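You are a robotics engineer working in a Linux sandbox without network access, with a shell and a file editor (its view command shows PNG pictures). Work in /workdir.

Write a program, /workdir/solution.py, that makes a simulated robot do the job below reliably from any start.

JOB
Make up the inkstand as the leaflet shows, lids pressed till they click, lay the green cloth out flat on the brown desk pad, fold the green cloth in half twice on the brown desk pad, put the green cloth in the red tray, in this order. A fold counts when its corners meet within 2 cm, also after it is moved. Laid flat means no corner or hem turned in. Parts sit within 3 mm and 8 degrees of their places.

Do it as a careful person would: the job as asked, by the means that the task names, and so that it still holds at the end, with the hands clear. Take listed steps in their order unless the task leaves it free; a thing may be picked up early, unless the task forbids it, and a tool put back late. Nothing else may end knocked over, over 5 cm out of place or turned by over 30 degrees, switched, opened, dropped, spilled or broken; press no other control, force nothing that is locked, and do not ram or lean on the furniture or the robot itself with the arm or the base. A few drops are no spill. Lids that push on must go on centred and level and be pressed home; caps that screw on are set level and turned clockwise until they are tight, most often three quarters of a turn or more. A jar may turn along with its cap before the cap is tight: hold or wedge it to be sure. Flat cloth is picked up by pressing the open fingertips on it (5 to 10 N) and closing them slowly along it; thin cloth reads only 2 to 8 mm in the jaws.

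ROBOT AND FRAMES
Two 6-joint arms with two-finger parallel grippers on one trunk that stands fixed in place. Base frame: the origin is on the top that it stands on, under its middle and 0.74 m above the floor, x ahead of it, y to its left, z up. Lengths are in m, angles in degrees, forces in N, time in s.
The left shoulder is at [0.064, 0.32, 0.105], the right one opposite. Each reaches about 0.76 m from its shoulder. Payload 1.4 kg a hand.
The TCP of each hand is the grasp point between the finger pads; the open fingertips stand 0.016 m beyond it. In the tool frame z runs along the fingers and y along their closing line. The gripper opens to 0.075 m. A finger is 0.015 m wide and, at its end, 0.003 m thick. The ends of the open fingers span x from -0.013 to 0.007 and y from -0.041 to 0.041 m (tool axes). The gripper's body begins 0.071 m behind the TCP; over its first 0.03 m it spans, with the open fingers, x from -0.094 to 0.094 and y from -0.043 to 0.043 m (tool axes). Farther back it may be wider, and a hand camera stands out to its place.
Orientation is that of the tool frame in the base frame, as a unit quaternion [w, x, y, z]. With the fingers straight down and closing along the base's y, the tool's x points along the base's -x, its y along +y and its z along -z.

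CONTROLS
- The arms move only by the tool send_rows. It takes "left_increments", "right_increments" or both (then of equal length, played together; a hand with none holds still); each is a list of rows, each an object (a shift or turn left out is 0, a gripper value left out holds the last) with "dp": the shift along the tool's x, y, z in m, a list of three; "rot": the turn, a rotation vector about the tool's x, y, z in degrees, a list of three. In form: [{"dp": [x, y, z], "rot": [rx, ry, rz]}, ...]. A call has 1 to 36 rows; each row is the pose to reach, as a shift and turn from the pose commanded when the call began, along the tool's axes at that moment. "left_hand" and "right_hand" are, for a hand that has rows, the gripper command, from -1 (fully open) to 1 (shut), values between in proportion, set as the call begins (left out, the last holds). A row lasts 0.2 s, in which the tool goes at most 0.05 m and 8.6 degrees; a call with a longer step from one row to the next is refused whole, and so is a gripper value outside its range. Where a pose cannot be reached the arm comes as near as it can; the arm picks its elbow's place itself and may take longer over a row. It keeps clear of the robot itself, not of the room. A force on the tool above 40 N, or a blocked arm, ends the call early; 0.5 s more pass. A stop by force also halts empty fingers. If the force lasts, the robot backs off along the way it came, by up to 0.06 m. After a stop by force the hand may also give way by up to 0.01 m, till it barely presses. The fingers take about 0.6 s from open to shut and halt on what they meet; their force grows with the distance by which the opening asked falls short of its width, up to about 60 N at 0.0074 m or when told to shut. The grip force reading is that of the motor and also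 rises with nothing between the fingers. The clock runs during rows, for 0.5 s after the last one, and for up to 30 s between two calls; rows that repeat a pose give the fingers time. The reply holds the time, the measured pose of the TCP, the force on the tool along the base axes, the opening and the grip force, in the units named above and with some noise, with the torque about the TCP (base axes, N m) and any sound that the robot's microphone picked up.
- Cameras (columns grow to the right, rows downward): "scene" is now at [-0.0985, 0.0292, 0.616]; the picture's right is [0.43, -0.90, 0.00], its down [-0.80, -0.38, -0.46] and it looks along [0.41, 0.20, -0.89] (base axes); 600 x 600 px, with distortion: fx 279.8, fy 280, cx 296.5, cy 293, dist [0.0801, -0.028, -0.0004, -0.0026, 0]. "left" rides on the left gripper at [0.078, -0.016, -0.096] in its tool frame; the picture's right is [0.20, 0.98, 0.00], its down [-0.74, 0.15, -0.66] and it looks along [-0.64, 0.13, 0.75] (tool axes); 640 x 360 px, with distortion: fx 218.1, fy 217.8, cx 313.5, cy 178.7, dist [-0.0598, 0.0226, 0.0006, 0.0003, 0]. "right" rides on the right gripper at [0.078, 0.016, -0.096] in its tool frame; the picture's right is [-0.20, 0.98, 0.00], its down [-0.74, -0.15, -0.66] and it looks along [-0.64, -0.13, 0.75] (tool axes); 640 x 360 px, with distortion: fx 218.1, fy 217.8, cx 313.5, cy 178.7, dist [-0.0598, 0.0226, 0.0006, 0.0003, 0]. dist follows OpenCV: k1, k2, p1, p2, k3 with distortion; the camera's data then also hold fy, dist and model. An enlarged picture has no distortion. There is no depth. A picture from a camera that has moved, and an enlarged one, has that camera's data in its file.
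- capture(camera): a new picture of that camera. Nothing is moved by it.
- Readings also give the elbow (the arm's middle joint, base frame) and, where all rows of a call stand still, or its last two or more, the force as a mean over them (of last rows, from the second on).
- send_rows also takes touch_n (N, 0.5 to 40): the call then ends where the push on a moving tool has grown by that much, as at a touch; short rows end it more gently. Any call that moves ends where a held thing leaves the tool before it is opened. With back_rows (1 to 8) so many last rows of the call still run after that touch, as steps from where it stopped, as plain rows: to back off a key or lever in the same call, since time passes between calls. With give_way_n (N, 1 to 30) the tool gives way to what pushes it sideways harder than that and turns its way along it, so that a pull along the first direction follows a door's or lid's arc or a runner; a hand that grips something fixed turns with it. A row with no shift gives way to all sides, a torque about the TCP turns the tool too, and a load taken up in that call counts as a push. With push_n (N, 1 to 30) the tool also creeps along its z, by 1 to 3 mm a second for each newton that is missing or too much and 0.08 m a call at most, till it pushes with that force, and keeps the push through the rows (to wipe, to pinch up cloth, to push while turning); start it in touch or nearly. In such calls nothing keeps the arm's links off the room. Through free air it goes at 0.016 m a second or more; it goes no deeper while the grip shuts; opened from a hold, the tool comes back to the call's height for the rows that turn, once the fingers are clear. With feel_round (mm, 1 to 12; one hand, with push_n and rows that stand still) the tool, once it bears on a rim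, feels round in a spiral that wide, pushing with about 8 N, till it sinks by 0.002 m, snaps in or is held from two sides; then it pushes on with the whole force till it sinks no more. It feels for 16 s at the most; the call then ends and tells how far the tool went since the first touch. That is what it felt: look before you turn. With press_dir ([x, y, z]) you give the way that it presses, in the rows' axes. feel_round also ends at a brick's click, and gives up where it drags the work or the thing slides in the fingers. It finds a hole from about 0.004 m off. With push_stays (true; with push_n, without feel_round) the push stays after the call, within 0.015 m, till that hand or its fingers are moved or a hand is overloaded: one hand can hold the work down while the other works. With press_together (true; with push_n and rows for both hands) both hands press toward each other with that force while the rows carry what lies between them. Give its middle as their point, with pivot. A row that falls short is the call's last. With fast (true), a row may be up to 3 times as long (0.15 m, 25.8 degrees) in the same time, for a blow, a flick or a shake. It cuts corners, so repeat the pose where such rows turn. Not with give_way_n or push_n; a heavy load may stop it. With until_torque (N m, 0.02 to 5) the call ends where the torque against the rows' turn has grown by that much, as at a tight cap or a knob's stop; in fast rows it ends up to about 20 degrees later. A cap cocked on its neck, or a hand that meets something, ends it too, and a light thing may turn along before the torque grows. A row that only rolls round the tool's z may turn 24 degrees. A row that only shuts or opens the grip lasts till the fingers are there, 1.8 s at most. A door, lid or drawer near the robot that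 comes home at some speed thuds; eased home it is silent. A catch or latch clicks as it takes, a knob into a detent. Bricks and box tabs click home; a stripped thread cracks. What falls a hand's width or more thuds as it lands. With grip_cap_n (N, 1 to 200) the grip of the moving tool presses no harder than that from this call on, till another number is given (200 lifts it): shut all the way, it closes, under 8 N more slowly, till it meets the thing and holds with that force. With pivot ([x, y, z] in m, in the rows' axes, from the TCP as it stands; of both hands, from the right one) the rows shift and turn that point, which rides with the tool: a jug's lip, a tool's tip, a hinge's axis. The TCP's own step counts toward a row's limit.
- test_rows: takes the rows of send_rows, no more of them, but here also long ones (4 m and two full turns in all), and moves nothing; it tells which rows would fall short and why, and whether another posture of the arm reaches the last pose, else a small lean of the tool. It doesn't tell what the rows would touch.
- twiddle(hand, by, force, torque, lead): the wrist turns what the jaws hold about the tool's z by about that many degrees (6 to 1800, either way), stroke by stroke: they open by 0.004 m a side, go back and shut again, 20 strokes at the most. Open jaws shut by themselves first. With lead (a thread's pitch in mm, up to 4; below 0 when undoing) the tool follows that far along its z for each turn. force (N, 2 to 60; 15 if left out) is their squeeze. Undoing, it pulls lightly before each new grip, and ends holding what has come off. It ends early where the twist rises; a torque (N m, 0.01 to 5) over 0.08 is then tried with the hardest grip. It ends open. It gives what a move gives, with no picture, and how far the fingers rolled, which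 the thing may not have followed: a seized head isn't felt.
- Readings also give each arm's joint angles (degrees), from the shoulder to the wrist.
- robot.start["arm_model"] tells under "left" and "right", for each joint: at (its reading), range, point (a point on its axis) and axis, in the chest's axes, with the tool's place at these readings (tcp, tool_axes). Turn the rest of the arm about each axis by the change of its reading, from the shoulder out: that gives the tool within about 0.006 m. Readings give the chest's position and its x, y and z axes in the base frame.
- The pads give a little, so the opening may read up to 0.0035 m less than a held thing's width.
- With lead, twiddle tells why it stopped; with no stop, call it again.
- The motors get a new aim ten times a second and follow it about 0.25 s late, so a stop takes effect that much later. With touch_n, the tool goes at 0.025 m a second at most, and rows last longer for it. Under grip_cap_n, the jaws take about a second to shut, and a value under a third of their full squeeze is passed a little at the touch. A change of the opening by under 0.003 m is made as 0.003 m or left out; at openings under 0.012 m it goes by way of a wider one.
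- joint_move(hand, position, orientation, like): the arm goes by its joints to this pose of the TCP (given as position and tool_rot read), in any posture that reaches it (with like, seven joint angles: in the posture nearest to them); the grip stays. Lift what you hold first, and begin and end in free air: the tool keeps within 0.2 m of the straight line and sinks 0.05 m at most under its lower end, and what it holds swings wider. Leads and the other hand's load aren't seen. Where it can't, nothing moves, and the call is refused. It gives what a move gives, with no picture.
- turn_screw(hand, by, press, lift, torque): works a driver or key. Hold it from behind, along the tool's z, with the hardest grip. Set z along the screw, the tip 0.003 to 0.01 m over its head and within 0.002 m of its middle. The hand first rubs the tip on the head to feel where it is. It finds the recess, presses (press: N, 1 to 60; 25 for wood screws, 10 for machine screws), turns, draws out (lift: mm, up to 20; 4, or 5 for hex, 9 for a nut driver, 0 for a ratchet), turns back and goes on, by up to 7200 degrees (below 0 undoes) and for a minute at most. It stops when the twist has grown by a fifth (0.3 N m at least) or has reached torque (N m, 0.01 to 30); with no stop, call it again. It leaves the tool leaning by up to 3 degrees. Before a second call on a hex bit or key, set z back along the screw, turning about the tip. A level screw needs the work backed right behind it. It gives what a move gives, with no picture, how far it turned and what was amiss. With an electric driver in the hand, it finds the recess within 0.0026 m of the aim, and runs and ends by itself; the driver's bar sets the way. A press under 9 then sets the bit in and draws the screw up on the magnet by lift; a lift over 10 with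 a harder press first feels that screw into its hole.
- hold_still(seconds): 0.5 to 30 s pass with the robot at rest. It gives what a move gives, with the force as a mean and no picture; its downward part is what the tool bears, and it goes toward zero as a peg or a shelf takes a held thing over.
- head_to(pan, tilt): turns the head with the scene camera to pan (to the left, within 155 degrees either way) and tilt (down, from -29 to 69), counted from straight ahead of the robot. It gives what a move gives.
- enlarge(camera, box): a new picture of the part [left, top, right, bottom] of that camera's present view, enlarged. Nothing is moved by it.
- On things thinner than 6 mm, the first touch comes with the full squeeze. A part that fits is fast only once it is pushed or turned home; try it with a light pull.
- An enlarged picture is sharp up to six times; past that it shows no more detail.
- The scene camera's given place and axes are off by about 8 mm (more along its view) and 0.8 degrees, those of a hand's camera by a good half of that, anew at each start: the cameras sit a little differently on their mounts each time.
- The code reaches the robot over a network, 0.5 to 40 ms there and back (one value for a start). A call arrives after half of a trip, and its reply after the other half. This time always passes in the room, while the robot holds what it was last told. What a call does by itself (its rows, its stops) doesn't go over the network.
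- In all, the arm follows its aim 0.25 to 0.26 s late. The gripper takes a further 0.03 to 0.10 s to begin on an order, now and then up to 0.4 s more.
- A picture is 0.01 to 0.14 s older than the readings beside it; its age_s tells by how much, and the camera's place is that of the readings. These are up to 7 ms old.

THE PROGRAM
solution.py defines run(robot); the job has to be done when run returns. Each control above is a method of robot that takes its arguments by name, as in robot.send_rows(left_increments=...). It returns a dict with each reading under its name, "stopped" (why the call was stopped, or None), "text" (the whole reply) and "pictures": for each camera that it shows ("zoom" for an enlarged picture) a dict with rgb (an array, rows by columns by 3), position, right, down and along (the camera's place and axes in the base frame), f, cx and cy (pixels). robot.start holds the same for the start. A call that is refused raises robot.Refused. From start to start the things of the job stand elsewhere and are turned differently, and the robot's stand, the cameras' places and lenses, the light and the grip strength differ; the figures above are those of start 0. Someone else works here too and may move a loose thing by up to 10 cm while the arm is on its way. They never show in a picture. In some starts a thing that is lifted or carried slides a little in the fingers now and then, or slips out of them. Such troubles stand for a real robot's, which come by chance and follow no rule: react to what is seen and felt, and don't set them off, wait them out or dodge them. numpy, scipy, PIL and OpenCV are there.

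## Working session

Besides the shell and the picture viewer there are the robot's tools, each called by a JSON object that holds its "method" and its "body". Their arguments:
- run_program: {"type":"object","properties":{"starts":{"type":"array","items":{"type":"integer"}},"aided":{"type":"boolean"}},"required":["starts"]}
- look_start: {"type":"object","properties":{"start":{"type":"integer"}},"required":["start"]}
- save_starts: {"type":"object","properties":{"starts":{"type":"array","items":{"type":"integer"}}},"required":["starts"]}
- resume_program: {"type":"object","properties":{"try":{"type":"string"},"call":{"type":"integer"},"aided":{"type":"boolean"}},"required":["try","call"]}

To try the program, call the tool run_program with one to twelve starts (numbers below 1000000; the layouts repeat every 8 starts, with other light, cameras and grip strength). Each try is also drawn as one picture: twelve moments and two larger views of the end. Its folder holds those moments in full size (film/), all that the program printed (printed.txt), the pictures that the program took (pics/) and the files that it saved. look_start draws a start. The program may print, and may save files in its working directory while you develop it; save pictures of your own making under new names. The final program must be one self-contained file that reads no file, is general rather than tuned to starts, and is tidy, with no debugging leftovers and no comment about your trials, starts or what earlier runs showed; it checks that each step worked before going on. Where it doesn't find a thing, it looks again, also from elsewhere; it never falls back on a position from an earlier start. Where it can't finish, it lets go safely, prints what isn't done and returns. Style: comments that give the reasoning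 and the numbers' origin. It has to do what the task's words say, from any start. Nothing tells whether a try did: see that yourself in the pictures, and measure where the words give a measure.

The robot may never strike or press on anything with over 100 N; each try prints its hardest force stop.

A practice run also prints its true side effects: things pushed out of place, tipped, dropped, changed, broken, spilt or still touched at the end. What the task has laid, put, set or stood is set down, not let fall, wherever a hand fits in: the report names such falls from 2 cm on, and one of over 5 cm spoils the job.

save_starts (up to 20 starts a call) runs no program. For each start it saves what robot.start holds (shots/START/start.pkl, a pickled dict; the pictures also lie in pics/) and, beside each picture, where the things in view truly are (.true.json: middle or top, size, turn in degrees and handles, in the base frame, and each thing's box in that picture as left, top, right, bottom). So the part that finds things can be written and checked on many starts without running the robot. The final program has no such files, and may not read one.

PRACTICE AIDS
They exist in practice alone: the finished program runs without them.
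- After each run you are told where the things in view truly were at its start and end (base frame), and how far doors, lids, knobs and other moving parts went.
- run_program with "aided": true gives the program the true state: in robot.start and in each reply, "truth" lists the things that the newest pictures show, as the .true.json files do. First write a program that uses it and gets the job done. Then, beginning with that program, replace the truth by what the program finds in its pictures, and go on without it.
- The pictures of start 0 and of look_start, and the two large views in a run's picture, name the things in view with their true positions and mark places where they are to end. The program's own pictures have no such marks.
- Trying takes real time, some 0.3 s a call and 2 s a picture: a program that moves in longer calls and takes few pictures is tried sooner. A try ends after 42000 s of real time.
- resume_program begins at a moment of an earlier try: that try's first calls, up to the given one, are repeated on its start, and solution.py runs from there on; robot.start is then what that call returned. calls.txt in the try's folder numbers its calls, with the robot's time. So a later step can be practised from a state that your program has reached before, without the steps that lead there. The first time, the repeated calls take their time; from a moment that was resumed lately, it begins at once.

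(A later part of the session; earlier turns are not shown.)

```bash
cd /workdir && cat src/m_cloth.py src/n_cloth.py
```

```text
# ------------------------------------------------------------------ cloth

CLOTH_SIDE = 0.31
CLOTH_PLAN = Plan((-0.08, -0.36), (0.50, 0.52), 0.001)
GATHER = 0.045  # the opening from which a pinch begins
EMPTY = 0.0005
HEAP = 0.24 * CLOTH_SIDE ** 2  # the most that a crumpled cloth covers
STRIDE = 0.002  # between the points of an outline of the cloth


def behind_robot(rig, view, z):
    """The cells of the plan that the robot hides, or nearly hides, from its head."""
    robot = behind(view, np.r_[rig.left.posture.balls, rig.right.posture.balls, POLE[:8], FOOT_PLATE], 0.015)
    return sample(robot, view.project(at(CLOTH_PLAN.xy, z))) > 0


def cloth_in(rig, camera, view, z, hidden):
    """The cells of the plan that show cloth in a picture.

    In any light, green is 1.26 times as high against red on grey things as on the pad, and 2 times
    on the cloth. Its sheen is grey, so grey counts where nothing but the pad could be in view.
    """
    uv, pad = view.project(at(CLOTH_PLAN.xy, z)), rig.model['pad']
    rgb, seen = sample(blur(view.rgb, 1.0), uv) + 0.1, view.inside(uv)
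    bare = (np.abs((CLOTH_PLAN.xy - pad[:2]) @ rot('z', pad[2])[:2, :2]).max(-1) < PAD_SIDE / 2 - 0.006) & seen & ~hidden
    ratio = rgb[..., 1] / rgb[..., 0]
    if bare.any() and np.percentile(ratio[bare], 3) < 0.86:
        rig.pad_colours[camera] = np.median(rgb[bare & (ratio < 1.08 * np.percentile(ratio[bare], 3))], 0)
    red, green, _ = rig.pad_colours.get(camera, rig.pad_colours['scene'])
    sure = rgb[..., 1] > 1.40 * green / red * rgb[..., 0] + 1.5
    sheen = bare & (ratio > 1.16 * green / red) & (rgb[..., 0] < 0.8 * red)
    mask = ndimage.binary_opening(seen & (sure | sheen), iterations=1)
    return largest(ndimage.binary_closing(mask, iterations=2), sure)


class Patch:
    """The cloth as the head sees it, taken to lie at the height z; a view from the right hand may fill in."""

    def __init__(self, rig, z=0.002, second=None):
        points = None
        for _ in range(2):
            self.view = rig.look(points, 14)
            self.hidden = behind_robot(rig, self.view, z)
            mask = cloth_in(rig, 'scene', self.view, z, self.hidden)
            if mask.sum() * CLOTH_PLAN.cell ** 2 < 0.03 * CLOTH_SIDE ** 2:
                raise Trouble('the cloth is not to be seen')
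            points = at(CLOTH_PLAN.xy[mask][::37], z)
        if second:
            mask |= self.hidden & cloth_in(rig, 'right', second, z, self.hidden | ~grown(mask, 30))
        self.trace(ndimage.binary_fill_holes(largest(mask, mask)), CLOTH_PLAN.picture(self.view, z)[0][..., 1])

    def trace(self, mask, light):
        """Find the outline, and the creases: where the shading changes by 2.5 % a millimetre."""
        self.mask, self.area = mask, mask.sum() * CLOTH_PLAN.cell ** 2
        self.middle = CLOTH_PLAN.xy[mask].mean(0)
        self.depth = ndimage.distance_transform_edt(mask) * CLOTH_PLAN.cell
        self.creased = (ndimage.gaussian_gradient_magnitude(np.log(light + 5), 1.5) > 0.025) & (self.depth > 0.006)
        contour = cv2.findContours(mask.astype(np.uint8), cv2.RETR_EXTERNAL, cv2.CHAIN_APPROX_NONE)[0][0]
        rim = ndimage.gaussian_filter1d(CLOTH_PLAN.place(contour[:, 0]), 1.0, axis=0, mode='wrap')
        way = np.r_[0, np.cumsum(length(np.diff(rim, axis=0)))]
        self.rim = np.stack([np.interp(np.arange(0, way[-1], STRIDE), way, part) for part in rim.T], -1)

    def stretch(self, i, j):
        """The outline from its point i on to j."""
        return np.roll(self.rim, -i, 0)[:(j - i) % len(self.rim) + 1]

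    def roughness(self, i, j):
        """The creased share of the 25 mm of cloth that border a stretch of the outline."""
        band = (self.depth > 0.006) & (self.depth < 0.025)
        near = cdist(CLOTH_PLAN.xy[band][::3], self.stretch(i, j)[::4]).min(1) < 0.025
        return self.creased[band][::3][near].mean()

    def legs(self, reach):
        n = round(reach / STRIDE)
        return np.roll(self.rim, -n, 0) - self.rim, np.roll(self.rim, n, 0) - self.rim

    def angles(self, reach):
        """The inner angle of the outline at each of its points, between legs of this length."""
        ahead, back = (np.degrees(np.arctan2(leg[:, 1], leg[:, 0])) for leg in self.legs(reach))
        return (back - ahead) % 360

    def cornerness(self, i):
        """Up to 1 for a true corner lying flat: folds are rounded, and meet a hem at any angle."""
        near, far = self.angles(0.012)[i], self.angles(0.03)[i]
        square = np.exp(-((near - 97) / 22) ** 2 - ((far - 93) / 16) ** 2)
        return max(square, 0.4 * (near < 90 and far < 90))

    def vertices(self, widest=150):
        angle = (self.angles(0.012) + self.angles(0.03)) / 2
        return np.flatnonzero((angle == ndimage.minimum_filter1d(angle, 17, mode='wrap')) & (angle < widest))

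    def within(self, point, depth):
        """The nearest place that lies this far inside the outline."""
        inside = CLOTH_PLAN.xy[self.depth >= depth]
        return inside[length(inside - point).argmin()]

    def along_hem(self, i, way, depth=0.009):
        """Places for two fingertips just inside the outline, from its point i on (way: 1 or -1)."""
        outer = self.within(self.rim[i % len(self.rim)], depth)
        ahead = np.roll(self.rim, -i, 0)[::way]
        inner = self.within(ahead[np.argmax(length(ahead - outer) > GATHER)], depth)
        return outer, outer + GATHER * unit(inner - outer)

    def bulge(self, i, way):
        """How far the next 6 cm of the outline stray from a straight line."""
        leg = np.roll(self.rim, -i, 0)[::way][3:30]
        return np.ptp(leg @ toward(heading(leg[-1] - leg[0]) + 90))

    def hems(self):
        """Stretches (doubt, i, j) of the outline that may be a hem lying open: long, straight, smooth, from a corner."""
        bends = cv2.approxPolyDP(self.rim.astype(np.float32), 0.007, True)[:, 0]
        ends, found = list(self.vertices(145)), []
        ends += [i for i in cdist(bends, self.rim).argmin(1) if length(self.rim[ends] - self.rim[i]).min() > 0.025]
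        for i, j in itertools.permutations(ends, 2):
            stretch, chord = self.stretch(i, j), self.rim[j] - self.rim[i]
            if length(chord) > 0.09 and len(stretch) * STRIDE < 1.4 * length(chord):
                crooked = np.ptp(stretch @ toward(heading(chord) + 90))
                whole = abs(length(chord) - CLOTH_SIDE) < 0.017 and crooked < 0.015 and self.area > 0.6 * CLOTH_SIDE ** 2
                found.append((-4 * whole + np.interp(length(chord), [0.09, 0.16, 0.31, 0.33, 0.36], [3.5, 2, 0, 0, 4]) + crooked / 0.02
                              + 8 * self.roughness(i, j) - 1.5 * (self.cornerness(i) + self.cornerness(j)), i, j))
        return sorted(found)

    def far_edge(self, width, slack=0.035):
        """The right and left ends of a straight edge of this width that faces away from the robot, if there is one."""
        found, corners = [], self.vertices(130)
        for i in corners:
            for j in corners:
                edge, way = self.rim[j] - self.rim[i], (j - i) % len(self.rim) * STRIDE
                if abs(length(edge) - width) < slack and way < 1.12 * length(edge) and abs(heading(edge) - 90) < 45:
                    found.append((abs(length(edge) - width), i, j))
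        return self.rim[list(min(found)[1:])] if found else None

    def far_corners(self):
        return self.rim[(self.rim @ [[1, 1], [-1, 1]]).argmax(0)]

    def near_corners(self):
        return self.rim[(self.rim @ [[-1, -1], [-1, 1]]).argmax(0)]

    def quadrangle(self):
        """Corners of the four straight sides that fit the outline: near left, near right, far right, far left."""
        box = cv2.boxPoints(cv2.minAreaRect(self.rim.astype(np.float32))).astype(float)
        out = unit(box - np.roll(box, 1, 0)) + unit(box - np.roll(box, -1, 0))
        corners = box[np.argsort([(heading(v) - 90) % 360 for v in out])]
        for _ in range(3):
            nearest = self.off_sides(corners).argmin(0)
            if np.bincount(nearest, minlength=4).min() < 5:
                break
            lines = [cv2.fitLine(self.rim[nearest == k] * 1000, cv2.DIST_L1, 0, 0.01, 0.01).ravel() for k in range(4)]
            lines = np.array([[-dy, dx, (dy * x - dx * y) / 1000] for dx, dy, x, y in lines], float)
            crossings = np.cross(np.roll(lines, 1, 0), lines)
            corners = crossings[:, :2] / crossings[:, 2:]
        return corners

    def off_sides(self, corners):
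        """Distances of the outline's points from each side of a polygon."""
        sides, ways = np.roll(corners, -1, 0) - corners, self.rim - corners[:, None]
        share = np.clip(np.einsum('kni,ki->kn', ways, sides) / length(sides)[:, None] ** 2, 0, 1)
        return length(ways - share[..., None] * sides[:, None])




# --------------------------------------------------------- handling cloth

SCOOP_TILT = 50  # degrees from upright, as far as the hand's body allows


def scooping(arm, flip=0.0):
    """The tilt of a hand that has scooped up an edge and turned it over by this share of half a turn.

    The left wrist runs out of roll first, and makes up for it by leaning.
    """
    return (20 * flip, -SCOOP_TILT + 5 * flip, -135 * flip) if arm.side == 'left' else (0, SCOOP_TILT, 175 * flip)


def sole(R):
    """From the TCP to the middle of the line on which the ends of the fingers bear."""
    return R @ [np.interp(-R[2, 0], [-0.09, 0.09], [HEEL, TOE]), 0, TIP]


def standing(point, R):
    return np.asarray(point, float) - sole(R), R


def compromise(wishes, before=None, beside=None):
    """Turns (rotation vectors) away from the wished poses that give the arms room, and the poses then.

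    wishes gives each arm's (point, R); the turns are kept small and near to those before.
    A single arm makes room for the other as it stands, or for the posture beside that it is to take.
    """
    idle = [beside or arm.other.posture for arm in wishes if arm.other not in wishes]
    before = np.zeros(3 * len(wishes)) if before is None else before

    @functools.lru_cache(None)
    def posture(arm, *vector):
        return Posture(arm, standing(wishes[arm][0], turn(vector) @ wishes[arm][1]))

    def postures(x):
        return [posture(arm, *vector) for arm, vector in zip(wishes, x.reshape(-1, 3))]

    def room(x):
        both = postures(x)
        return np.concatenate([each.room for each in both] + [[Posture.apart(*both, *idle)]])

    def misfit(x):
        return np.r_[x / 40, (x - before) / 60, np.logaddexp(0, 5 * (0.8 - room(x)))]

    x, rng = descend(misfit, before), np.random.default_rng(0)
    for _ in range(12):
        if room(x).min() < 0.7:  # caught in a corner
            x = min(x, descend(misfit, before + rng.normal(0, 15, len(x))), key=lambda x: length(misfit(x)))
    if room(x).min() < 0.6: LOG('tight', [w[0] for w in wishes.values()], x.round(), np.argmin(room(x)), 'room %.2f' % room(x).min())
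    if room(x).min() < 0.4:
        raise Trouble('the arms have no room')
    return x, [each.pose for each in postures(x)]


def carry(rig, routes, step=0.025, beside=None):
    """Lead the fingertips along routes of (x, y, z, yaw) and maybe a new tilt, leaning no more than the arms need."""
    routes = {arm: np.array([[*station, *arm.tilt][:7] for station in [[*arm.spot, arm.yaw], *route]], float)
              for arm, route in routes.items()}
    counts = np.max([length(np.diff(route, axis=0) / ([0.03, 0.03, 0.04] + 4 * [20])) for route in routes.values()], 0)
    fine = [np.concatenate([np.linspace(a, b, int(n) + 2)[1:] for a, b, n in zip(route, route[1:], counts)])
            for route in routes.values()]
    turns = np.concatenate([turn_of(arm.goal[1] @ down(arm.yaw, *arm.tilt).T) for arm in routes])
    stations = []
    for points in zip(*fine):
        turns, poses = compromise({arm: (p[:3], down(*p[3:])) for arm, p in zip(routes, points)}, turns, beside)
        stations.append(poses)
    for arm, route in routes.items():
        arm.yaw, *arm.tilt = route[-1, 3:]
    return rig.travel(dict(zip(routes, zip(*stations))), step, free=False)


def carry_between(rig, way, step=0.025):
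    """Lead both hands as one through stations of (x, y, z, span, turn): their middle, distance and turn from y."""
    now = wrap(heading(rig.left.spot - rig.right.spot) - 90)
    return carry(rig, {arm: [[*([x, y] + k * span / 2 * toward(turned + 90)), z, arm.yaw + turned - now,
                              *(scooping(arm, *flip) if flip else ())] for x, y, z, span, turned, *flip in way]
                       for arm, k in ((rig.left, 1), (rig.right, -1))}, step)


def shift(rig, moves, step=0.012, beside=None):
    return carry(rig, {arm: [[*(arm.spot + move), arm.yaw]] for arm, move in moves.items()}, step, beside)


def lift_off(rig, arms):
    shift(rig, {arm: 0.05 * UP for arm in arms}, 0.02)


class Stance:
    """A way for a hand to stand on the cloth, with one open fingertip on outer and the other toward a heading.

    On spread cloth the inner finger stays (meet 1), so that the rest lies as it was seen;
    on a heap the fingers meet halfway (meet 0), or they would dig into more layers.
    """

    def __init__(self, arm, outer, direction, pitch, meet, cost):
        self.arm, self.pitch, self.meet = arm, pitch, meet
        self.spot, self.ridge = (outer + share * GATHER / 2 * toward(direction) for share in (1, 1 + meet))
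        self.yaw = arm.outward(self.spot) + wrap(direction + 90 - arm.outward(self.spot), 180)
        self.inner, R = np.sign(toward(self.yaw + 90) @ toward(direction)), down(self.yaw, pitch)
        self.open = Posture(arm, standing(at(self.spot, -0.005), R), GATHER)
        self.shut = Posture(arm, standing(at(self.ridge, -0.005), R), 0.0)
        room = min(min(each.room.min(), each.apart(arm.other.posture) - 0.5) for each in (self.open, self.shut))
        self.cost = cost + (pitch / 60) ** 2 + 4 * max(0, 1.2 - room)


def stances_on(arm, patch, i, way):
    """Stances for pinching an end of a hem. A ridge forms most surely across a hem, least so on the bias."""
    corner = patch.angles(0.03)[i] < 150
    outer, inner = patch.along_hem(i + (0 if corner else 6 * way), way)
    along = heading(inner - outer)
    choices = [(along, patch.bulge(i, way) / 0.005), (along + 90 * way, 1.0)]
    if corner:
        across = wrap(heading(patch.along_hem(i, -way)[1] - outer) - along)
        choices[1:] = [(along + np.clip(across, -95, 95), 0.6 + patch.bulge(i, -way) / 0.01), (along + across / 2, 1.0)]
    meet = int(patch.area > HEAP)
    best = [min((Stance(arm, outer, direction, pitch, meet, cost) for pitch in range(-32, 50, 8)), key=lambda each: each.cost)
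            for direction, cost in choices]
    return [each for each in best if each.cost < 3.5]


def set_down(rig, wishes, force):
    poses = dict(zip(wishes, compromise(wishes)[1]))
    for arm, pose in poses.items():
        arm.go(*pose, opening=arm.opening)
    low = compromise({arm: (at(point, 0.007), R) for arm, (point, R) in wishes.items()})[1]
    rig.travel({arm: [standing(at(point, z), R if arm.opening > 0.01 else pose[1]) for z in (0.025, 0.007)]
                for (arm, (point, R)), pose in zip(wishes.items(), low)}, 0.015)
    for arm in wishes:
        press(arm, force)


def work_fingers(rig, arms, opening, meet=0, step=0.007, rest=0, cap=40):
    """Open or shut pressing fingers; meet 1 keeps the inner one still, 0 their middle.

    They go in steps, because a lower layer of cloth only follows fingers that are slow.
    """
    starts = {arm: (*arm.goal, arm.opening) for arm in arms}
    steps = max(1, int(np.ceil(max(abs(arm.opening - opening) for arm in arms) / step)))
    for share in np.arange(1, steps + 1) / steps:
        closed = {arm: share * (start[2] - opening) for arm, start in starts.items()}
        poses = {arm: [(p + meet * arm.inner * R[:, 1] * closed[arm] / 2, R)] for arm, (p, R, _) in starts.items()}
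        openings = {arm: start[2] - closed[arm] for arm, start in starts.items()}
        for _ in range(3):
            try:
                rig.play(poses, openings, rest=rest, free=False, grip_cap_n=cap)
                break
            except Trouble:  # a ridge that collapses between the fingers is taken for a thing lost
                pass


def pinch(stance):
    """Press the open fingertips on the cloth, shut them on a ridge of it and raise that a little."""
    arm = stance.arm
    arm.yaw, arm.tilt, arm.inner, arm.opening = stance.yaw, (stance.pitch, 0, 0), stance.inner, GATHER
    LOG('stance', arm.side, stance.spot, 'cost %.2f yaw %.0f pitch %.0f' % (stance.cost, stance.yaw, stance.pitch))
    set_down(arm.rig, {arm: (at(stance.spot, 0.08), stance.open.pose[1])}, 7)
    work_fingers(arm.rig, [arm], 0.0, stance.meet, 0.012)
    arm.grip(0.0)
    arm.move(arm.goal[0] + 0.015 * UP, step=0.006)
    LOG('pinched', arm.width)
    check_hold([arm])


def check_hold(arms):
    if min(arm.width for arm in arms) < EMPTY:
        raise Trouble('a hand does not hold the cloth')


def let_go(rig, arms, opening=0.04):
    rig.play({arm: [arm.goal] * 3 for arm in arms}, {arm: opening for arm in arms}, rest=0)
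    lift_off(rig, arms)


def slide(rig, spots, pivot, goal, angle):
    """Press the hands on their spots of the cloth and draw it over the desk.

    Its point pivot comes to the goal while it turns by the angle. The hands lean from the start as
    they must at the end, and part a little, which keeps the cloth between them taut. The soft
    wrists trail; part of that is made up for, and the rest they catch up as they slowly ease off.
    """
    for arm, spot in spots.items():
        arm.yaw, arm.tilt, arm.opening = arm.outward(spot) - angle / 2, (0, 0, 0), 0.004
    places = np.linspace([*pivot, 0], [*goal, angle], 2 + int(abs(angle) / 12))
    for where in places[[-1, 0]]:
        wishes = {arm: (placed(at(spot - pivot, 0), where), down(arm.yaw + where[2], *arm.tilt)) for arm, spot in spots.items()}
        for arm, (_, R) in zip(spots, compromise(wishes)[1]):
            arm.yaw, *arm.tilt = *angles_of(rot('z', -where[2]) @ R), 0
    set_down(rig, {arm: (at(spot, 0.04), down(arm.yaw, *arm.tilt)) for arm, spot in spots.items()}, 6); f0 = [(arm.spot - at(spots[arm], 0)) * 1000 for arm in spots]
    middle = np.mean(list(spots.values()), 0)
    carry(rig, {arm: [[*placed(at(spot - pivot + 0.003 * unit(spot - middle), arm.spot[2] - 0.001), where), arm.yaw + where[2]]
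                      for where in places[1:]] for arm, spot in spots.items()}, 0.008); f1 = [np.r_[(arm.read[0] - arm.aim[0])[:2] * 1000, arm.force[2]] for arm in spots]
    lags = {arm: at(0.6 * (arm.aim[0] - arm.read[0]), 0) for arm in spots}
    shift(rig, lags, 0.002)
    shift(rig, {arm: at(-lag / 2, 0.005) for arm, lag in lags.items()}, 0.001)
    lift_off(rig, spots); LOG('   slide', *np.round(f0), '|', *np.round(f1), [np.round(arm.tilt) for arm in spots])


def scoop(rig, sides):
    """Take the cloth by its faces where it juts over the desk's edge; sides gives each hand's y of its edge.

    The lower finger dives past the edge, reaches 25 mm under all layers, rises with them and moves a little
    way in over the desk.
    """
    width = np.ptp(list(sides.values()))  # on narrow cloth the upper fingers would meet
    opening, under = np.interp(width, [0.15, 0.18], [0.06, FULL_OPENING]), min(0.025, (width - 0.098) / 2)
    for arm in sides:
        arm.yaw, arm.tilt, arm.opening = 0.0, scooping(arm), opening
    wishes = {arm: (np.array([rig.brink + 0.02, y, 0.02]), down(0, *arm.tilt)) for arm, y in sides.items()}
    stations = {}
    for (arm, y), (_, R) in zip(sides.items(), compromise(wishes)[1]):
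        arm.inner = -np.sign(R[2, 1])
        toe, slant = R @ [0.007, arm.inner * opening / 2, TIP], min(0, R[0, 2] / R[2, 2])
        stations[arm] = [([rig.brink + x + slant * min(z, 0), y + MIRROR[arm.side] * inward, z] - toe, R) for x, inward, z in
                         [(0.012, -0.018, 0.015), (0.008, -0.012, -0.026), (0.005, under, -0.033), (0.003, under, 0.004),
                          (-0.002, under, 0.004)]]
        arm.go(*stations[arm].pop(0), opening=opening)
    rig.travel({arm: way[:2] for arm, way in stations.items()}, 0.008); ims = [HANDS(rig)]
    rig.travel({arm: way[2:] for arm, way in stations.items()}, 0.008); ims += [HANDS(rig)]
    work_fingers(rig, list(sides), 0.0, 1, 0.016, 1, 20); ims += [HANDS(rig)]; SAVE('scoop', np.hstack(ims))
    LOG('scoop', [arm.width for arm in sides], 'under %.3f' % under, [[r[a.side + '_width'] for a in sides] for r in [rig.robot.hold_still(seconds=0.5) for _ in range(2)]])
    check_hold(sides)


def slip_out(rig):
    """Let go of scooped cloth; the lower fingers leave sideways, so that their pulls cancel."""
    arms, apart = (rig.right, rig.left), unit(rig.left.spot - rig.right.spot)
    for arm in arms:
        arm.inner = -np.sign(arm.goal[1][2, 1])
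    work_fingers(rig, arms, 0.02, 1, 0.02, 1)
    shift(rig, {arm: 0.003 * UP - MIRROR[arm.side] * 0.035 * apart for arm in arms})
    lift_off(rig, arms)


def put_down(rig):
    """After a mishap, lay whatever hangs from the hands on the pad, and free them."""
    holding = [arm for arm in rig.arms if arm.opening == 0 and arm.width > EMPTY and arm.tips[2] > 0.04]
    empty = [arm for arm in rig.arms if arm not in holding]
    withdraw(rig, empty)
    if holding:
        move = rig.model['pad'][:2] + [0.08, -0.04] - np.mean([arm.spot[:2] for arm in holding], 0)
        with contextlib.suppress(Trouble):
            shift(rig, {arm: at(move, max(0, 0.15 - arm.spot[2])) for arm in holding}, 0.025)
        with contextlib.suppress(Trouble):
            shift(rig, {arm: (0.015 - arm.spot[2]) * UP for arm in holding}, 0.025)
        withdraw(rig, holding)


def withdraw(rig, arms):
    """Open the hands and take them aside; an arm that is in the other's way gets a second turn."""
    for arm in 2 * list(arms):
        with contextlib.suppress(Trouble):
            if arm.opening < 0.03:
                arm.grip(0.03)
        with contextlib.suppress(Trouble):
            if arm.tips[2] < 0.045:
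                arm.move(arm.goal[0] + (0.06 - arm.tips[2]) * unit(UP - arm.goal[1][:, 2]))
        with contextlib.suppress(Trouble):
            step_aside(rig, [arm])
```

```bash
cd /workdir && cat src/c_rig.py src/dbg.py
```

```text
# ------------------------------------------------------------------- arms

FULL_OPENING = 0.076  # m of opening for a gripper command of -1; the jaws stop at 0.075
TIP = 0.016           # the fingertips stand this far beyond the TCP
TOE, HEEL = 0.006, -0.008  # the flat end of a finger along the tool's x, felt by pressing it down aslant
# Each start has its own errors. The arm: six joint offsets and the sag of three joints (degrees)
# and a shift of the whole (m). A camera: turn (degrees) and shift (m) on its mount, and its lens.
ARM_SD = [1.2, 1.0, 1.0, 3.0, 3.0, 3.0, 0.7, 1.2, 1.2, 0.012, 0.012, 0.006]
HAND_CAMERA_SD = [0.5] * 3 + [0.006] * 3 + [0.006] * 3
HEAD_CAMERA_SD = [0.9] * 3 + [0.010] * 3 + [0.006] * 3
PLAY_SD = [0.08, 0.08, 0.08, 0.2, 0.2, 0.2]  # degrees; backlash, different after every move
TIPS = np.array([0.004, 0.0, TIP])  # the point between the very ends of the fingers
BACK = -0.025  # the hands stay ahead of this x; behind the arms stands the leaflet
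POLE = np.r_[[[0, 0, 0.02, 0.055]], chain([0, 0, 0.06, 0.036], [-0.16, 0, 0.58, 0.036], 16)]  # bears the head
FOOT_PLATE = np.concatenate([chain([x, 0.205, 0, 0.012], [x, 0.395, 0, 0.012], 12) for x in (0.035, 0.06, 0.082)])  # the left arm's


def over(tips, R):
    """The pose that puts the fingertips at this point."""
    return np.asarray(tips, float) - R @ TIPS, R


def between(a, b, share):
    return a[0] + (b[0] - a[0]) * share, a[1] @ turn(turn_of(a[1].T @ b[1]) * share)


def rows_for(a, b, step):
    """Rows needed between two poses; 7 degrees a row stay under the limit of 8.6."""
    return max(1, int(np.ceil(max(length(b[0] - a[0]) / step, length(turn_of(a[1].T @ b[1])) / 7))))


def true_joints(q, errors):
    """Joint angles as they truly are, from those read. A joint sags as its load reaches out."""
    upper, fore, hand = np.radians([q[1], q[1] + q[2] - ELBOW_STRAIGHT, q[1] + q[2] + q[3]])
    hand_out = np.sin(hand) * np.sin(np.radians(q[4]))
    fore_out = np.sin(fore) - 1 + 0.3 * hand_out
    sag = errors[6:9] * [np.sin(upper) - 0.3 + 0.7 * fore_out, fore_out, hand_out]
    return q + errors[:6] + np.r_[0, sag, 0, 0]


class Posture:
    """An arm in some pose, and its room to each limit: 1 or more is comfortable, at 0 it is met.

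    The robot keeps clear of itself by its readings, so that part is judged by them too.
    """

    def __init__(self, arm, pose, opening=None):
        self.pose, read = pose, arm.as_read(pose)
        shape = hand_balls(arm.side, arm.opening if opening is None else opening)
        hand, links, (upper, fore) = carried(shape, pose), link_balls(arm.side, *pose), link_balls(arm.side, *read)
        self.balls = np.concatenate([hand, *links])
        self.as_read = np.r_[carried(shape, read), upper, fore]
        q, short = inverse(arm.side, *read), length(arm.truly(read)[0] - pose[0])
        joints = np.r_[np.minimum(q - RANGES[:, 0], RANGES[:, 1] - q), q[2] - ELBOW_STRAIGHT - 10 - 1000 * short]
        bulky, laden = hand[hand[:, 3] > 0.015], np.r_[hand, links[1], carried(arm.load, pose)]
        desk, leaflet = (bulky[:, 2] - bulky[:, 3]).min(), (hand[:, 0] - hand[:, 3]).min() - BACK
        things = min([gap(laden, balls) for balls in arm.rig.obstacles.values()] + [desk, leaflet])
        self.room = np.r_[joints / 8, gap(self.as_read[:len(shape)], np.r_[upper, POLE]) / 0.015, things / 0.01]

    def apart(self, other):
        """Room to the other arm; the balls may fall short of its true shape by 10 mm."""
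        return min(gap(self.balls, other.balls) / 0.018, gap(self.as_read, other.as_read) / 0.022)


class Arm:
    """One arm. All poses that go in and out are true ones; only aim and read are the motors'."""

    def __init__(self, rig, side):
        self.rig, self.side = rig, side
        start = rig.robot.start
        self.take_readings(start)
        self.aim, self.opening = self.read, self.width
        self.load = np.zeros((0, 4))  # balls that fill what it holds, in the tool's axes
        self.yaw, self.tilt = 0.0, (0, 0, 0)  # how it last stood on the cloth
        self.inner = 0  # the side, along the tool's y, of the finger that lies under scooped cloth
        model, camera = start['arm_model'][side], View(start['pictures'][side])
        R = Rotation.from_matrix(np.array(model['tool_axes']).T).as_matrix()
        self.mount = (R.T @ (camera.p - self.read[0]), R.T @ camera.R)
        self.lens = camera.moved(*self.mount)  # the whole picture, in the tool's axes
        self.unknowns = [side + ' arm', side + ' camera']
        rig.model.add(self.unknowns[0], 0.0, ARM_SD)
        rig.model.add(self.unknowns[1], 0.0, HAND_CAMERA_SD)

    def take_readings(self, reply):
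        w, x, y, z = reply[self.side + '_tool_rot']
        self.read = (np.array(reply[self.side + '_position'], float), Rotation.from_quat([x, y, z, w]).as_matrix())
        self.width = reply[self.side + '_width']
        self.force = np.array(reply[self.side + '_ft_force'], float)

    def truly(self, pose):
        errors = self.rig.model[self.unknowns[0]]
        p, R = forward(self.side, true_joints(inverse(self.side, *pose), errors))
        return p + errors[9:], R

    def as_read(self, pose):
        errors = self.rig.model[self.unknowns[0]]
        wanted = inverse(self.side, pose[0] - errors[9:], pose[1])
        q = wanted
        for _ in range(3):
            q = q + wanted - true_joints(q, errors)
        return forward(self.side, q)

    @property
    def pose(self):
        return self.truly(self.read)

    @property
    def goal(self):
        return self.truly(self.aim)

    @property
    def tips(self):
        p, R = self.pose
        return p + R @ TIPS

    @property
    def spot(self):
        p, R = self.goal
        return p + sole(R)

    @property
    def other(self):
        return self.rig.right if self is self.rig.left else self.rig.left

    def outward(self, point):
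        return heading(np.asarray(point)[:2] - FOOT[self.side][:2])

    @property
    def posture(self):
        return Posture(self, self.goal)

    def ease(self, pose, other=None, opening=None):
        posture = Posture(self, pose, opening)
        return min(posture.room.min(), posture.apart(other) if other else np.inf)

    def lean(self, tips, yaw, pitch=0):
        """The pose for the fingertips at this point that leans in or out no more than it must."""
        out = self.outward(tips)
        wanted = down(np.clip(wrap(yaw - out), -105, 105), pitch)
        tried = []
        for tilt in sorted(range(-60, 101, 3), key=abs):
            pose = over(tips, rot('z', out) @ rot('y', -tilt) @ wanted)
            tried.append((self.ease(pose), pose))
            if tried[-1][0] >= 1:
                break
        return max(tried, key=lambda option: option[0])[1]

    def raised(self, pose, rise):
        """A pose this much higher. The wrist cannot keep the fingers down up there, so they may lean out."""
        tips, out = pose[0] + pose[1] @ TIPS + rise * UP, self.outward(pose[0])
        for tilt in range(0, 60, 2):
            high = over(tips, rot('z', out) @ rot('y', -tilt) @ rot('z', -out) @ pose[1])
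            if inverse(self.side, *self.as_read(high))[3] < RANGES[3, 1] - 4:
                break
        return high

    def line(self, p, R=None, step=0.03, start=None):
        start = start or self.goal
        end = (np.asarray(p, float), start[1] if R is None else R)
        n = rows_for(start, end, step)
        return [between(start, end, k / n) for k in range(1, n + 1)]

    def sweep(self, p, R, step=0.035, start=None):
        """Poses on the way along which all joints turn evenly, so that none meets its limit."""
        a, b = (inverse(self.side, *self.as_read(pose)) for pose in (start or self.goal, (np.asarray(p, float), R)))
        n = 2
        while True:
            poses = [forward(self.side, a + (b - a) * k / n) for k in range(n + 1)]
            worst = max(max(length(u[0] - v[0]) / step, length(turn_of(u[1].T @ v[1])) / 7)
                        for u, v in zip(poses, poses[1:]))
            if worst <= 1:
                return [self.truly(pose) for pose in poses[1:]]
            n = max(n + 1, int(n * worst))

    def way(self, p, R, start=None):
        """A clear way through free air: one sweep, or else two by the shortest of many detours."""
        ends, other = [start or self.goal, (np.asarray(p, float), R)], self.other.posture
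        a, b = (inverse(self.side, *self.as_read(pose)) for pose in ends)
        least = min(1.0, *(self.ease(pose, other) for pose in ends)) - 0.15
        lowest = min((p + R @ TIPS)[2] for p, R in ends) - 0.015

        def clear(q):
            pose = self.truly(forward(self.side, q))
            return (pose[0] + pose[1] @ TIPS)[2] > lowest and self.ease(pose, other) > least

        def open_between(a, b):
            return all(map(clear, np.linspace(a, b, 2 + int(np.abs(b - a).max() / 2.5))))

        if open_between(a, b):
            return self.sweep(*ends[1], start=ends[0])
        rng = np.random.default_rng(0)
        detours = a + (b - a) * rng.random((600, 6)) + rng.normal(size=(600, 6)) * np.linspace(5, 45, 600)[:, None]
        for q in sorted(detours, key=lambda q: length(q - a) + length(q - b)):
            if (RANGES[:, 0] < q).all() and (q < RANGES[:, 1]).all() and open_between(q, a) and open_between(q, b):
                first = self.sweep(*self.truly(forward(self.side, q)), start=ends[0])
                return first + self.sweep(*ends[1], start=first[-1])
        raise Trouble('the %s arm finds no clear way' % self.side)

    def go(self, p, R, **options):
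        return self.follow(self.way(p, R), **options)

    def follow(self, poses, opening=None, **options):
        return self.rig.play({self: poses}, {} if opening is None else {self: opening}, **options)

    def move(self, p, R=None, step=0.03, **options):
        return self.follow(self.line(p, R, step), **options)

    def swing(self, p, R, **options):
        return self.follow(self.sweep(p, R), **options)

    def grip(self, opening, rows=3, **options):
        return self.follow([self.goal] * rows, opening, rest=0, **options)

    def camera(self, view, x):
        """The view as it truly is, given x: the errors of arm and camera and the joints' play."""
        p, R = forward(self.side, true_joints(view.joints, x[:12]) + x[21:27])
        p = p + x[9:12]
        seen = view.moved(p + R @ (self.mount[0] + x[15:18]), R @ turn(x[12:15]) @ self.mount[1], x[18:21])
        seen.tool = (p, R)
        return seen

    def from_tool(self, view, x=None):
        """The view in the tool's axes."""
        x = self.rig.model[self.unknowns[1]] if x is None else x
        return view.moved(self.mount[0] + x[3:6], turn(x[:3]) @ self.mount[1], x[6:9])

    def look(self, points=None, border=10):
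        """A picture from the hand; with points (in the tool's axes), enlarged around them."""
        view = self.rig.shoot(self.side, self.from_tool(self.lens), points, border)
        return self.adopt(view)

    def adopt(self, view):
        R = view.R @ self.mount[1].T
        view.joints, view.width = inverse(self.side, view.p - R @ self.mount[0], R), self.width
        return self.camera(view, np.r_[self.rig.model.belief(self.unknowns)[0], np.zeros(6)])

    def fingers_in(self, view, grow=0.002):
        """An image that is 1 where the gripper hides the view (hulls measured in its pictures)."""
        mask, local = np.zeros(view.rgb.shape[:2], np.float32), self.from_tool(view)
        finger = np.array([[0.007, 0, 0.017], [0.007, 0.004, 0.017], [0.0, 0, 0.017], [0.009, 0.008, -0.006],
                           [0.009, 0.027, -0.052], [0.009, 0, -0.052], [-0.035, 0, -0.045], [-0.08, 0, -0.07],
                           [-0.03, 0.03, -0.08], [-0.015, 0, -0.012]])
        hulls = [(finger + [0, view.width / 2, 0]) * [1, s, 1] for s in (-1, 1)]
        hulls.append(np.array([[x, y, z] for y in (-0.07, 0.07) for x, z in ((-0.095, -0.066), (0.0, -0.11))]))
        for hull in hulls:
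            corners = cv2.convexHull(np.round(np.clip(local.project(hull), -9999, 9999)).astype(np.int32))
            cv2.fillConvexPoly(mask, corners, 1.0)
            cv2.polylines(mask, [corners], True, 1.0, 1 + int(2 * grow * view.f[0] / 0.12))
        return mask


class Rig:
    """The robot, with a model of the errors of its arms and cameras that it fits as it looks."""

    def __init__(self, robot):
        self.robot, self.model, self.obstacles, self.clicked = robot, Estimate(), {}, False
        self.pad_colours, self.brink = {}, None
        self.model.add('head camera', 0.0, HEAD_CAMERA_SD)
        self.left, self.right = Arm(self, 'left'), Arm(self, 'right')
        self.arms = (self.right, self.left)
        self.head = View(robot.start['pictures']['scene'])

    def play(self, paths, openings=None, rest=2, free=True, **options):
        """Move the arms along their lists of poses, together; returns the last reply.

        rest rows let the lagging arms arrive. free says that the move ends touching nothing.
        """
        n = max(len(path) for path in paths.values()) + rest
        paths = {arm: [arm.as_read(pose) for pose in path] for arm, path in paths.items()}
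        paths = {arm: path + path[-1:] * (n - len(path)) for arm, path in paths.items()}
        for arm, opening in (openings or {}).items():
            arm.opening = opening
            options[arm.side + '_hand'] = float(np.clip(1 - 2 * opening / FULL_OPENING, -1, 1))
        done = 0
        while done < n:
            # A call takes 36 rows, and a turn is told without ambiguity up to half a circle.
            count = 1
            while done + count < n and count < 36 and all(
                    length(turn_of(arm.aim[1].T @ path[done + count][1])) < 165 for arm, path in paths.items()):
                count += 1
            rows = {arm.side + '_increments': [{'dp': (arm.aim[1].T @ (p - arm.aim[0])).tolist(),
                                                'rot': turn_of(arm.aim[1].T @ R).tolist()}
                                               for p, R in path[done:done + count]] for arm, path in paths.items()}
            try:
                reply = self.robot.send_rows(**rows, **options)
            except self.robot.Refused as refusal:
                raise Trouble(str(refusal)) from refusal
            done += count
            short = np.array(re.findall(r'short by ([\d.]+) m and ([\d.]+) deg', reply['text']) or [[9, 9]], float)
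            reply['cut'] = bool(reply['stopped']) or ('out of reach' in reply['text'] and (short > [0.004, 6]).any())
            self.clicked |= any(sound in line for line in reply['text'].splitlines() if line.startswith('heard')
                                for sound in ('snap', 'click'))
            for arm in (self.left, self.right):
                arm.take_readings(reply)
            for arm, path in paths.items():
                arm.aim = path[done - 1]
                # Stops and pushes shift the commanded pose unseen; at rest it is the pose read.
                astray = length(arm.aim[0] - arm.read[0]) > 0.002 or length(turn_of(arm.aim[1].T @ arm.read[1])) > 0.8
                if reply['cut'] or 'push_n' in options or (free and rest and done == n and astray):
                    arm.aim = arm.read
            if reply['cut']:
                raise Trouble(reply['stopped'] or 'a pose was out of reach')
        return reply

    def travel(self, stations, step=0.025, **options):
        """Take the arms through their lists of poses, reaching each station at the same moment."""
        paths = {arm: [arm.goal] for arm in stations}
        for poses in zip(*stations.values()):
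            n = max(rows_for(path[-1], pose, step) for path, pose in zip(paths.values(), poses))
            for path, pose in zip(paths.values(), poses):
                path += [between(path[-1], pose, k / n) for k in range(1, n + 1)]
        both = zip(*(paths.get(arm, itertools.repeat(arm.goal)) for arm in self.arms))
        room = [Posture.apart(*map(Posture, self.arms, poses)) for poses in both]
        if min(room) < min(0.15, room[0] - 0.1):
            raise Trouble('the arms would meet')
        return self.play({arm: path[1:] for arm, path in paths.items()}, **options)

    def shoot(self, camera, whole, points, border):
        if points is None:
            return View(self.robot.capture(camera=camera)['pictures'][camera])
        uv = whole.project(points).reshape(-1, 2)
        low, high = np.clip(uv.min(0) - border, 0, whole.size), np.clip(uv.max(0) + border, 0, whole.size)
        half = whole.size / 2 * max(((high - low) / whole.size).max(), 1 / 6)  # sharp up to six times
        middle = np.clip((low + high) / 2, half, whole.size - half)
        box = np.round(np.r_[middle - half, middle + half]).astype(int).tolist()
        return View(self.robot.enlarge(camera=camera, box=box)['pictures']['zoom'])

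    def turn_head(self, pan, tilt):
        self.robot.head_to(pan=pan, tilt=tilt)
        self.head = self.shoot('scene', self.head, None, 0)

    def head_camera(self, view, x):
        p, R = view.given
        return view.moved(p + R @ x[3:6], R @ turn(x[:3]), x[6:9])

    def look(self, points=None, border=6):
        """A picture from the head; with points, enlarged around them."""
        return self.adopt(self.shoot('scene', self.adopt(self.head), points, border))

    def adopt(self, view):
        view.given = (view.p, view.R)
        return self.head_camera(view, self.model['head camera'])




def push(arm, poses, force, opening=None, **options):
    return arm.follow(poses, opening, rest=0, push_n=force, press_dir=(arm.aim[1].T @ -UP).tolist(), **options)


def press(arm, force, rows=4):
    """Creep down until the hand bears with this force; it goes on pressing afterwards."""
    for _ in range(6):
        before = arm.tips[2]
        push(arm, [arm.goal] * rows, force)
        if before - arm.tips[2] < 0.0015:
            return
# ---- development only
import time, pickle, os, sys
from PIL import Image
np.set_printoptions(precision=4, suppress=True, linewidth=220, legacy='1.25')
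_n = [0]; _log = open('log.txt', 'a'); _T0 = time.time(); _calls = [0]; _t = [0.0]; TRUTH = {}
def LOG(*a):
    print('[%d %.0fs]' % (_calls[0], _t[0]), *a, file=_log, flush=True)
def SAVE(name, im):
    _n[0] += 1
    Image.fromarray(np.clip(im, 0, 255).astype(np.uint8)).save('d%03d_%s.jpg' % (_n[0], name.split(' ')[0]), quality=88)
    return _n[0]
def DRAW(v, Es, sc=1):
    im = cv2.resize(np.clip(v.rgb if hasattr(v, 'rgb') else v, 0, 255).astype(np.uint8), None, fx=sc, fy=sc, interpolation=cv2.INTER_CUBIC)
    for E, col in zip(Es, [(0, 255, 0), (255, 0, 255), (0, 255, 255), (0, 0, 255)] * 9):
        for q in np.asarray(E).reshape(-1, 2):
            cv2.circle(im, tuple(int(round(t)) for t in np.clip((q + 0.5) * sc - 0.5, -9, 9999)), 1, col, -1)
    return im
def DEBUG_FIT(name, fit):
    uv = fit.outline(fit.x)[:, 0]
    im = DRAW(fit.view, [uv[fit.found], uv[~fit.found]])
    im[cv2.Canny((fit.hidden * 255).astype(np.uint8), 50, 100) > 0] = (0, 0, 255)
    k = SAVE(name, im)
    LOG('fit', k, name, 'n', fit.count, 'share %.2f surprise %.1f rms %.2f' % (fit.share, fit.surprise, fit.misfit(fit.x).std() if fit.count else 0))
class Spy:
    def __init__(s, robot):
        s._r = robot; s.start = robot.start; s.Refused = robot.Refused; s.note(robot.start)
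    def note(s, r):
        T = r.get('truth') or []
        if isinstance(T, dict): T = T.get('things', [])
        for n in set(t['name'] for t in T): TRUTH[n] = [t for t in T if t['name'] == n]
    def __getattr__(s, k):
        def f(**kw):
            r = getattr(s._r, k)(**kw); _calls[0] += 1; _t[0] = r.get('t', _t[0]); s.note(r)
            if k not in ('capture', 'enlarge'):
                extra = [l for l in r['text'].split('\n') if not l.startswith(('left_', 'right_', 'chest', 'head', 't:', 'left joints allow', 'right joints allow', 'stops so far'))]
                if extra: LOG('   >>', k, extra)
                if any('would meet' in l or 'leant' in l for l in extra): LOG('   POSES', [r[a + b] for a in ('left', 'right') for b in ('_position', '_tool_rot', '_width')])
            return r
        return f
def CLOTH(tag=''):
    for t in TRUTH.get('green cloth', []):
        LOG('CLOTH', tag, t.get('own_corners'), t.get('lies_open'), t.get('top_z'), {k: t[k] for k in t if k not in ('name', 'centre', 'corners', 'top_z', 'own_corners', 'lies_open', 'box')})
def MARK(rig, tag, **extra):
    m = rig.model
    pickle.dump(dict(model=(m.slots, m.x, m.prior, m.sd, m.cov), arms=[(a.aim, a.opening, a.mount, a.lens.__dict__) for a in (rig.left, rig.right)], head=rig.head.__dict__, start=rig.robot.start, calls=_calls[0], extra=extra, state=[{k: getattr(a, k) for k in ('yaw', 'tilt', 'inner') if hasattr(a, k)} for a in (rig.left, rig.right)], more={k: {n: b for n, b in v.items() if isinstance(n, str)} | {'%s %s' % (n.name, n.slot): b for n, b in v.items() if not isinstance(n, str) and 'ink' not in extra} if k == 'obstacles' else v for k, v in rig.__dict__.items() if k not in ('robot', 'model', 'left', 'right', 'head', 'arms')}), open('mark_%s.pkl' % tag, 'wb'))
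    LOG('MARK', tag)
def RESUME(robot, path, call=0):
    d = pickle.load(open(path, 'rb')); robot = Spy(robot); robot.start = d['start']; rig = Rig(robot); m = rig.model
    m.slots, m.x, m.prior, m.sd, m.cov = d['model']; rig.head.__dict__ = d['head']; _calls[0] = call or d['calls']
    r = robot.hold_still(seconds=0.5)
    for a, s in zip((rig.left, rig.right), d['arms']):
        a.aim, a.opening, a.mount, a.lens.__dict__ = s; a.take_readings(r)
    for a, s in zip((rig.left, rig.right), d.get('state', ())): a.__dict__.update(s)
    rig.__dict__.update(d.get('more', {}))
    return rig, d['extra']
PADBOX = at(np.array([[0, 0], [0.45, 0], [0.45, 0.42], [0.1, 0.42]]), 0.0)
def SHOT(rig, tag, z=0.0):
    v = rig.look(np.r_[PADBOX, at(np.array([[0.25, 0.15]]), z)]); SAVE(tag, v.rgb); CLOTH(tag); return v
def CORNERS():
    return np.array(TRUTH['green cloth'][0]['own_corners'])
def TEST(arm, poses):
    rows = [{'dp': (arm.aim[1].T @ (p - arm.aim[0])).tolist(), 'rot': turn_of(arm.aim[1].T @ R).tolist()} for p, R in map(arm.as_read, poses)]
    return arm.rig.robot._r.test_rows(**{arm.side + '_increments': rows})['text']
def PATCH(rig, tag, marks=(), z=0.002):
    P = Patch(rig, z); SHOWP(P, tag, marks); return P
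def SHOWP(P, tag, marks=()):
    im = CLOTH_PLAN.picture(P.view, 0.002)[0]
    pts = [CLOTH_PLAN.pixel(P.rim[::3]), CLOTH_PLAN.pixel(CORNERS()) if TRUTH else []]
    im = DRAW(im * (170 / np.percentile(im[..., 0], 70)), pts)
    for q in pts[1]: cv2.circle(im, tuple(int(t) for t in q), 4, (255, 0, 255), 1)
    for m in marks: cv2.circle(im, tuple(int(t) for t in CLOTH_PLAN.pixel(np.asarray(m))), 6, (0, 255, 255), 2)
    k = SAVE(tag, im[::-1, ::-1][30:480, 70:620]); CLOTH('%d %s area %.2f' % (k, tag, P.area / CLOTH_SIDE ** 2))
    pickle.dump((P.rim, P.view.__dict__, CORNERS() if TRUTH else None), open('patch%03d.pkl' % k, 'wb')) if 0 else None
HB = np.array([[0.38, 0.38, 0], [0.38, -0.05, 0.32], [0.38, 0.38, 0.32], [0.38, -0.05, 0.]])
def SEE(rig, tag, B=None):
    v = rig.look(HB if B is None else B); CLOTH(tag); SAVE(tag, DRAW(v, [[], v.project(CORNERS())] if TRUTH else [])[80:520]); return v
def NEAR(rig, tag, p, r=0.05):
    v = rig.look(np.asarray(p) + r * AROUND, 0); SAVE(tag, cv2.resize(v.rgb, (300, 300), interpolation=cv2.INTER_AREA) * 1.2); return v
def HAND(arm, tag):
    v = arm.look(TIPS + 0.04 * AROUND, 0); SAVE(tag, cv2.resize(v.rgb[:, 140:500], (300, 300), interpolation=cv2.INTER_AREA) * 1.2); return v
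def HANDS(rig):
    return np.vstack([cv2.resize(arm.look(TIPS + [0, arm.inner * arm.width / 2, -0.01] + 0.035 * AROUND, 0).rgb[:, 140:500], (300, 300), interpolation=cv2.INTER_AREA) * 1.2 for arm in rig.arms])
TURN = [float(os.environ.get('TURN', 35))]
def WHERE(e):
    import traceback; return [f.name for f in traceback.extract_tb(e.__traceback__)][1:]
TN = {'inkwell': 'inkwell', 'lid': 'inkwell lid', 'socket': 'pen socket', 'shaker': 'sand shaker', 'pen': 'desk pen'}
def ERR(part, where):
    c = placed([0, 0, part.height / 2], where); ts = TRUTH.get(TN[part.kind])
    if not ts: return ''
    t = min(ts, key=lambda t: length(t['centre'] - c))
    return 'err %s tilt %s' % (((c - t['centre']) * 1000).round(1), t.get('tilt')) + (' yaw %.1f' % wrap(where[2] - t['yaw'], 90) if part.kind == 'inkwell' else '')
def TRUE(part, seat=False):
    ts = TRUTH.get(TN[part.kind])
    if not ts: return ''
    if not seat: return [(t['centre'], t.get('tilt')) for t in ts]
    b = TRUTH['inkstand base'][0]
    cs = [placed([k * part.slot, 0, part.home + part.height / 2], [*b['centre'][:2], b['yaw']]) for k in (1, -1)]
    t, c = min(((t, cs[0]) for t in ts), key=lambda u: length(u[0]['centre'] - u[1]))
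    return 'off %s tilt %s' % (((t['centre'] - c) * 1000).round(), t.get('tilt'))
def SPREAD(tag):
    if not TRUTH: return
    c = CORNERS(); LOG('SPREAD', tag, '%.0f' % (1000 * cdist(c, c).max()), ((c - c.mean(0)) * 1000).round().astype(int).tolist(), c.mean(0).round(3), TRUTH['green cloth'][0].get('top_z'))
def run(robot):
    import traceback
    try: main(robot)
    except Exception as e: LOG('FAILED', repr(e), [(f.name, f.lineno) for f in traceback.extract_tb(e.__traceback__)][1:])
def START():
    return int(os.getcwd().split('start')[-1]) if 'start' in os.getcwd() else 0
```

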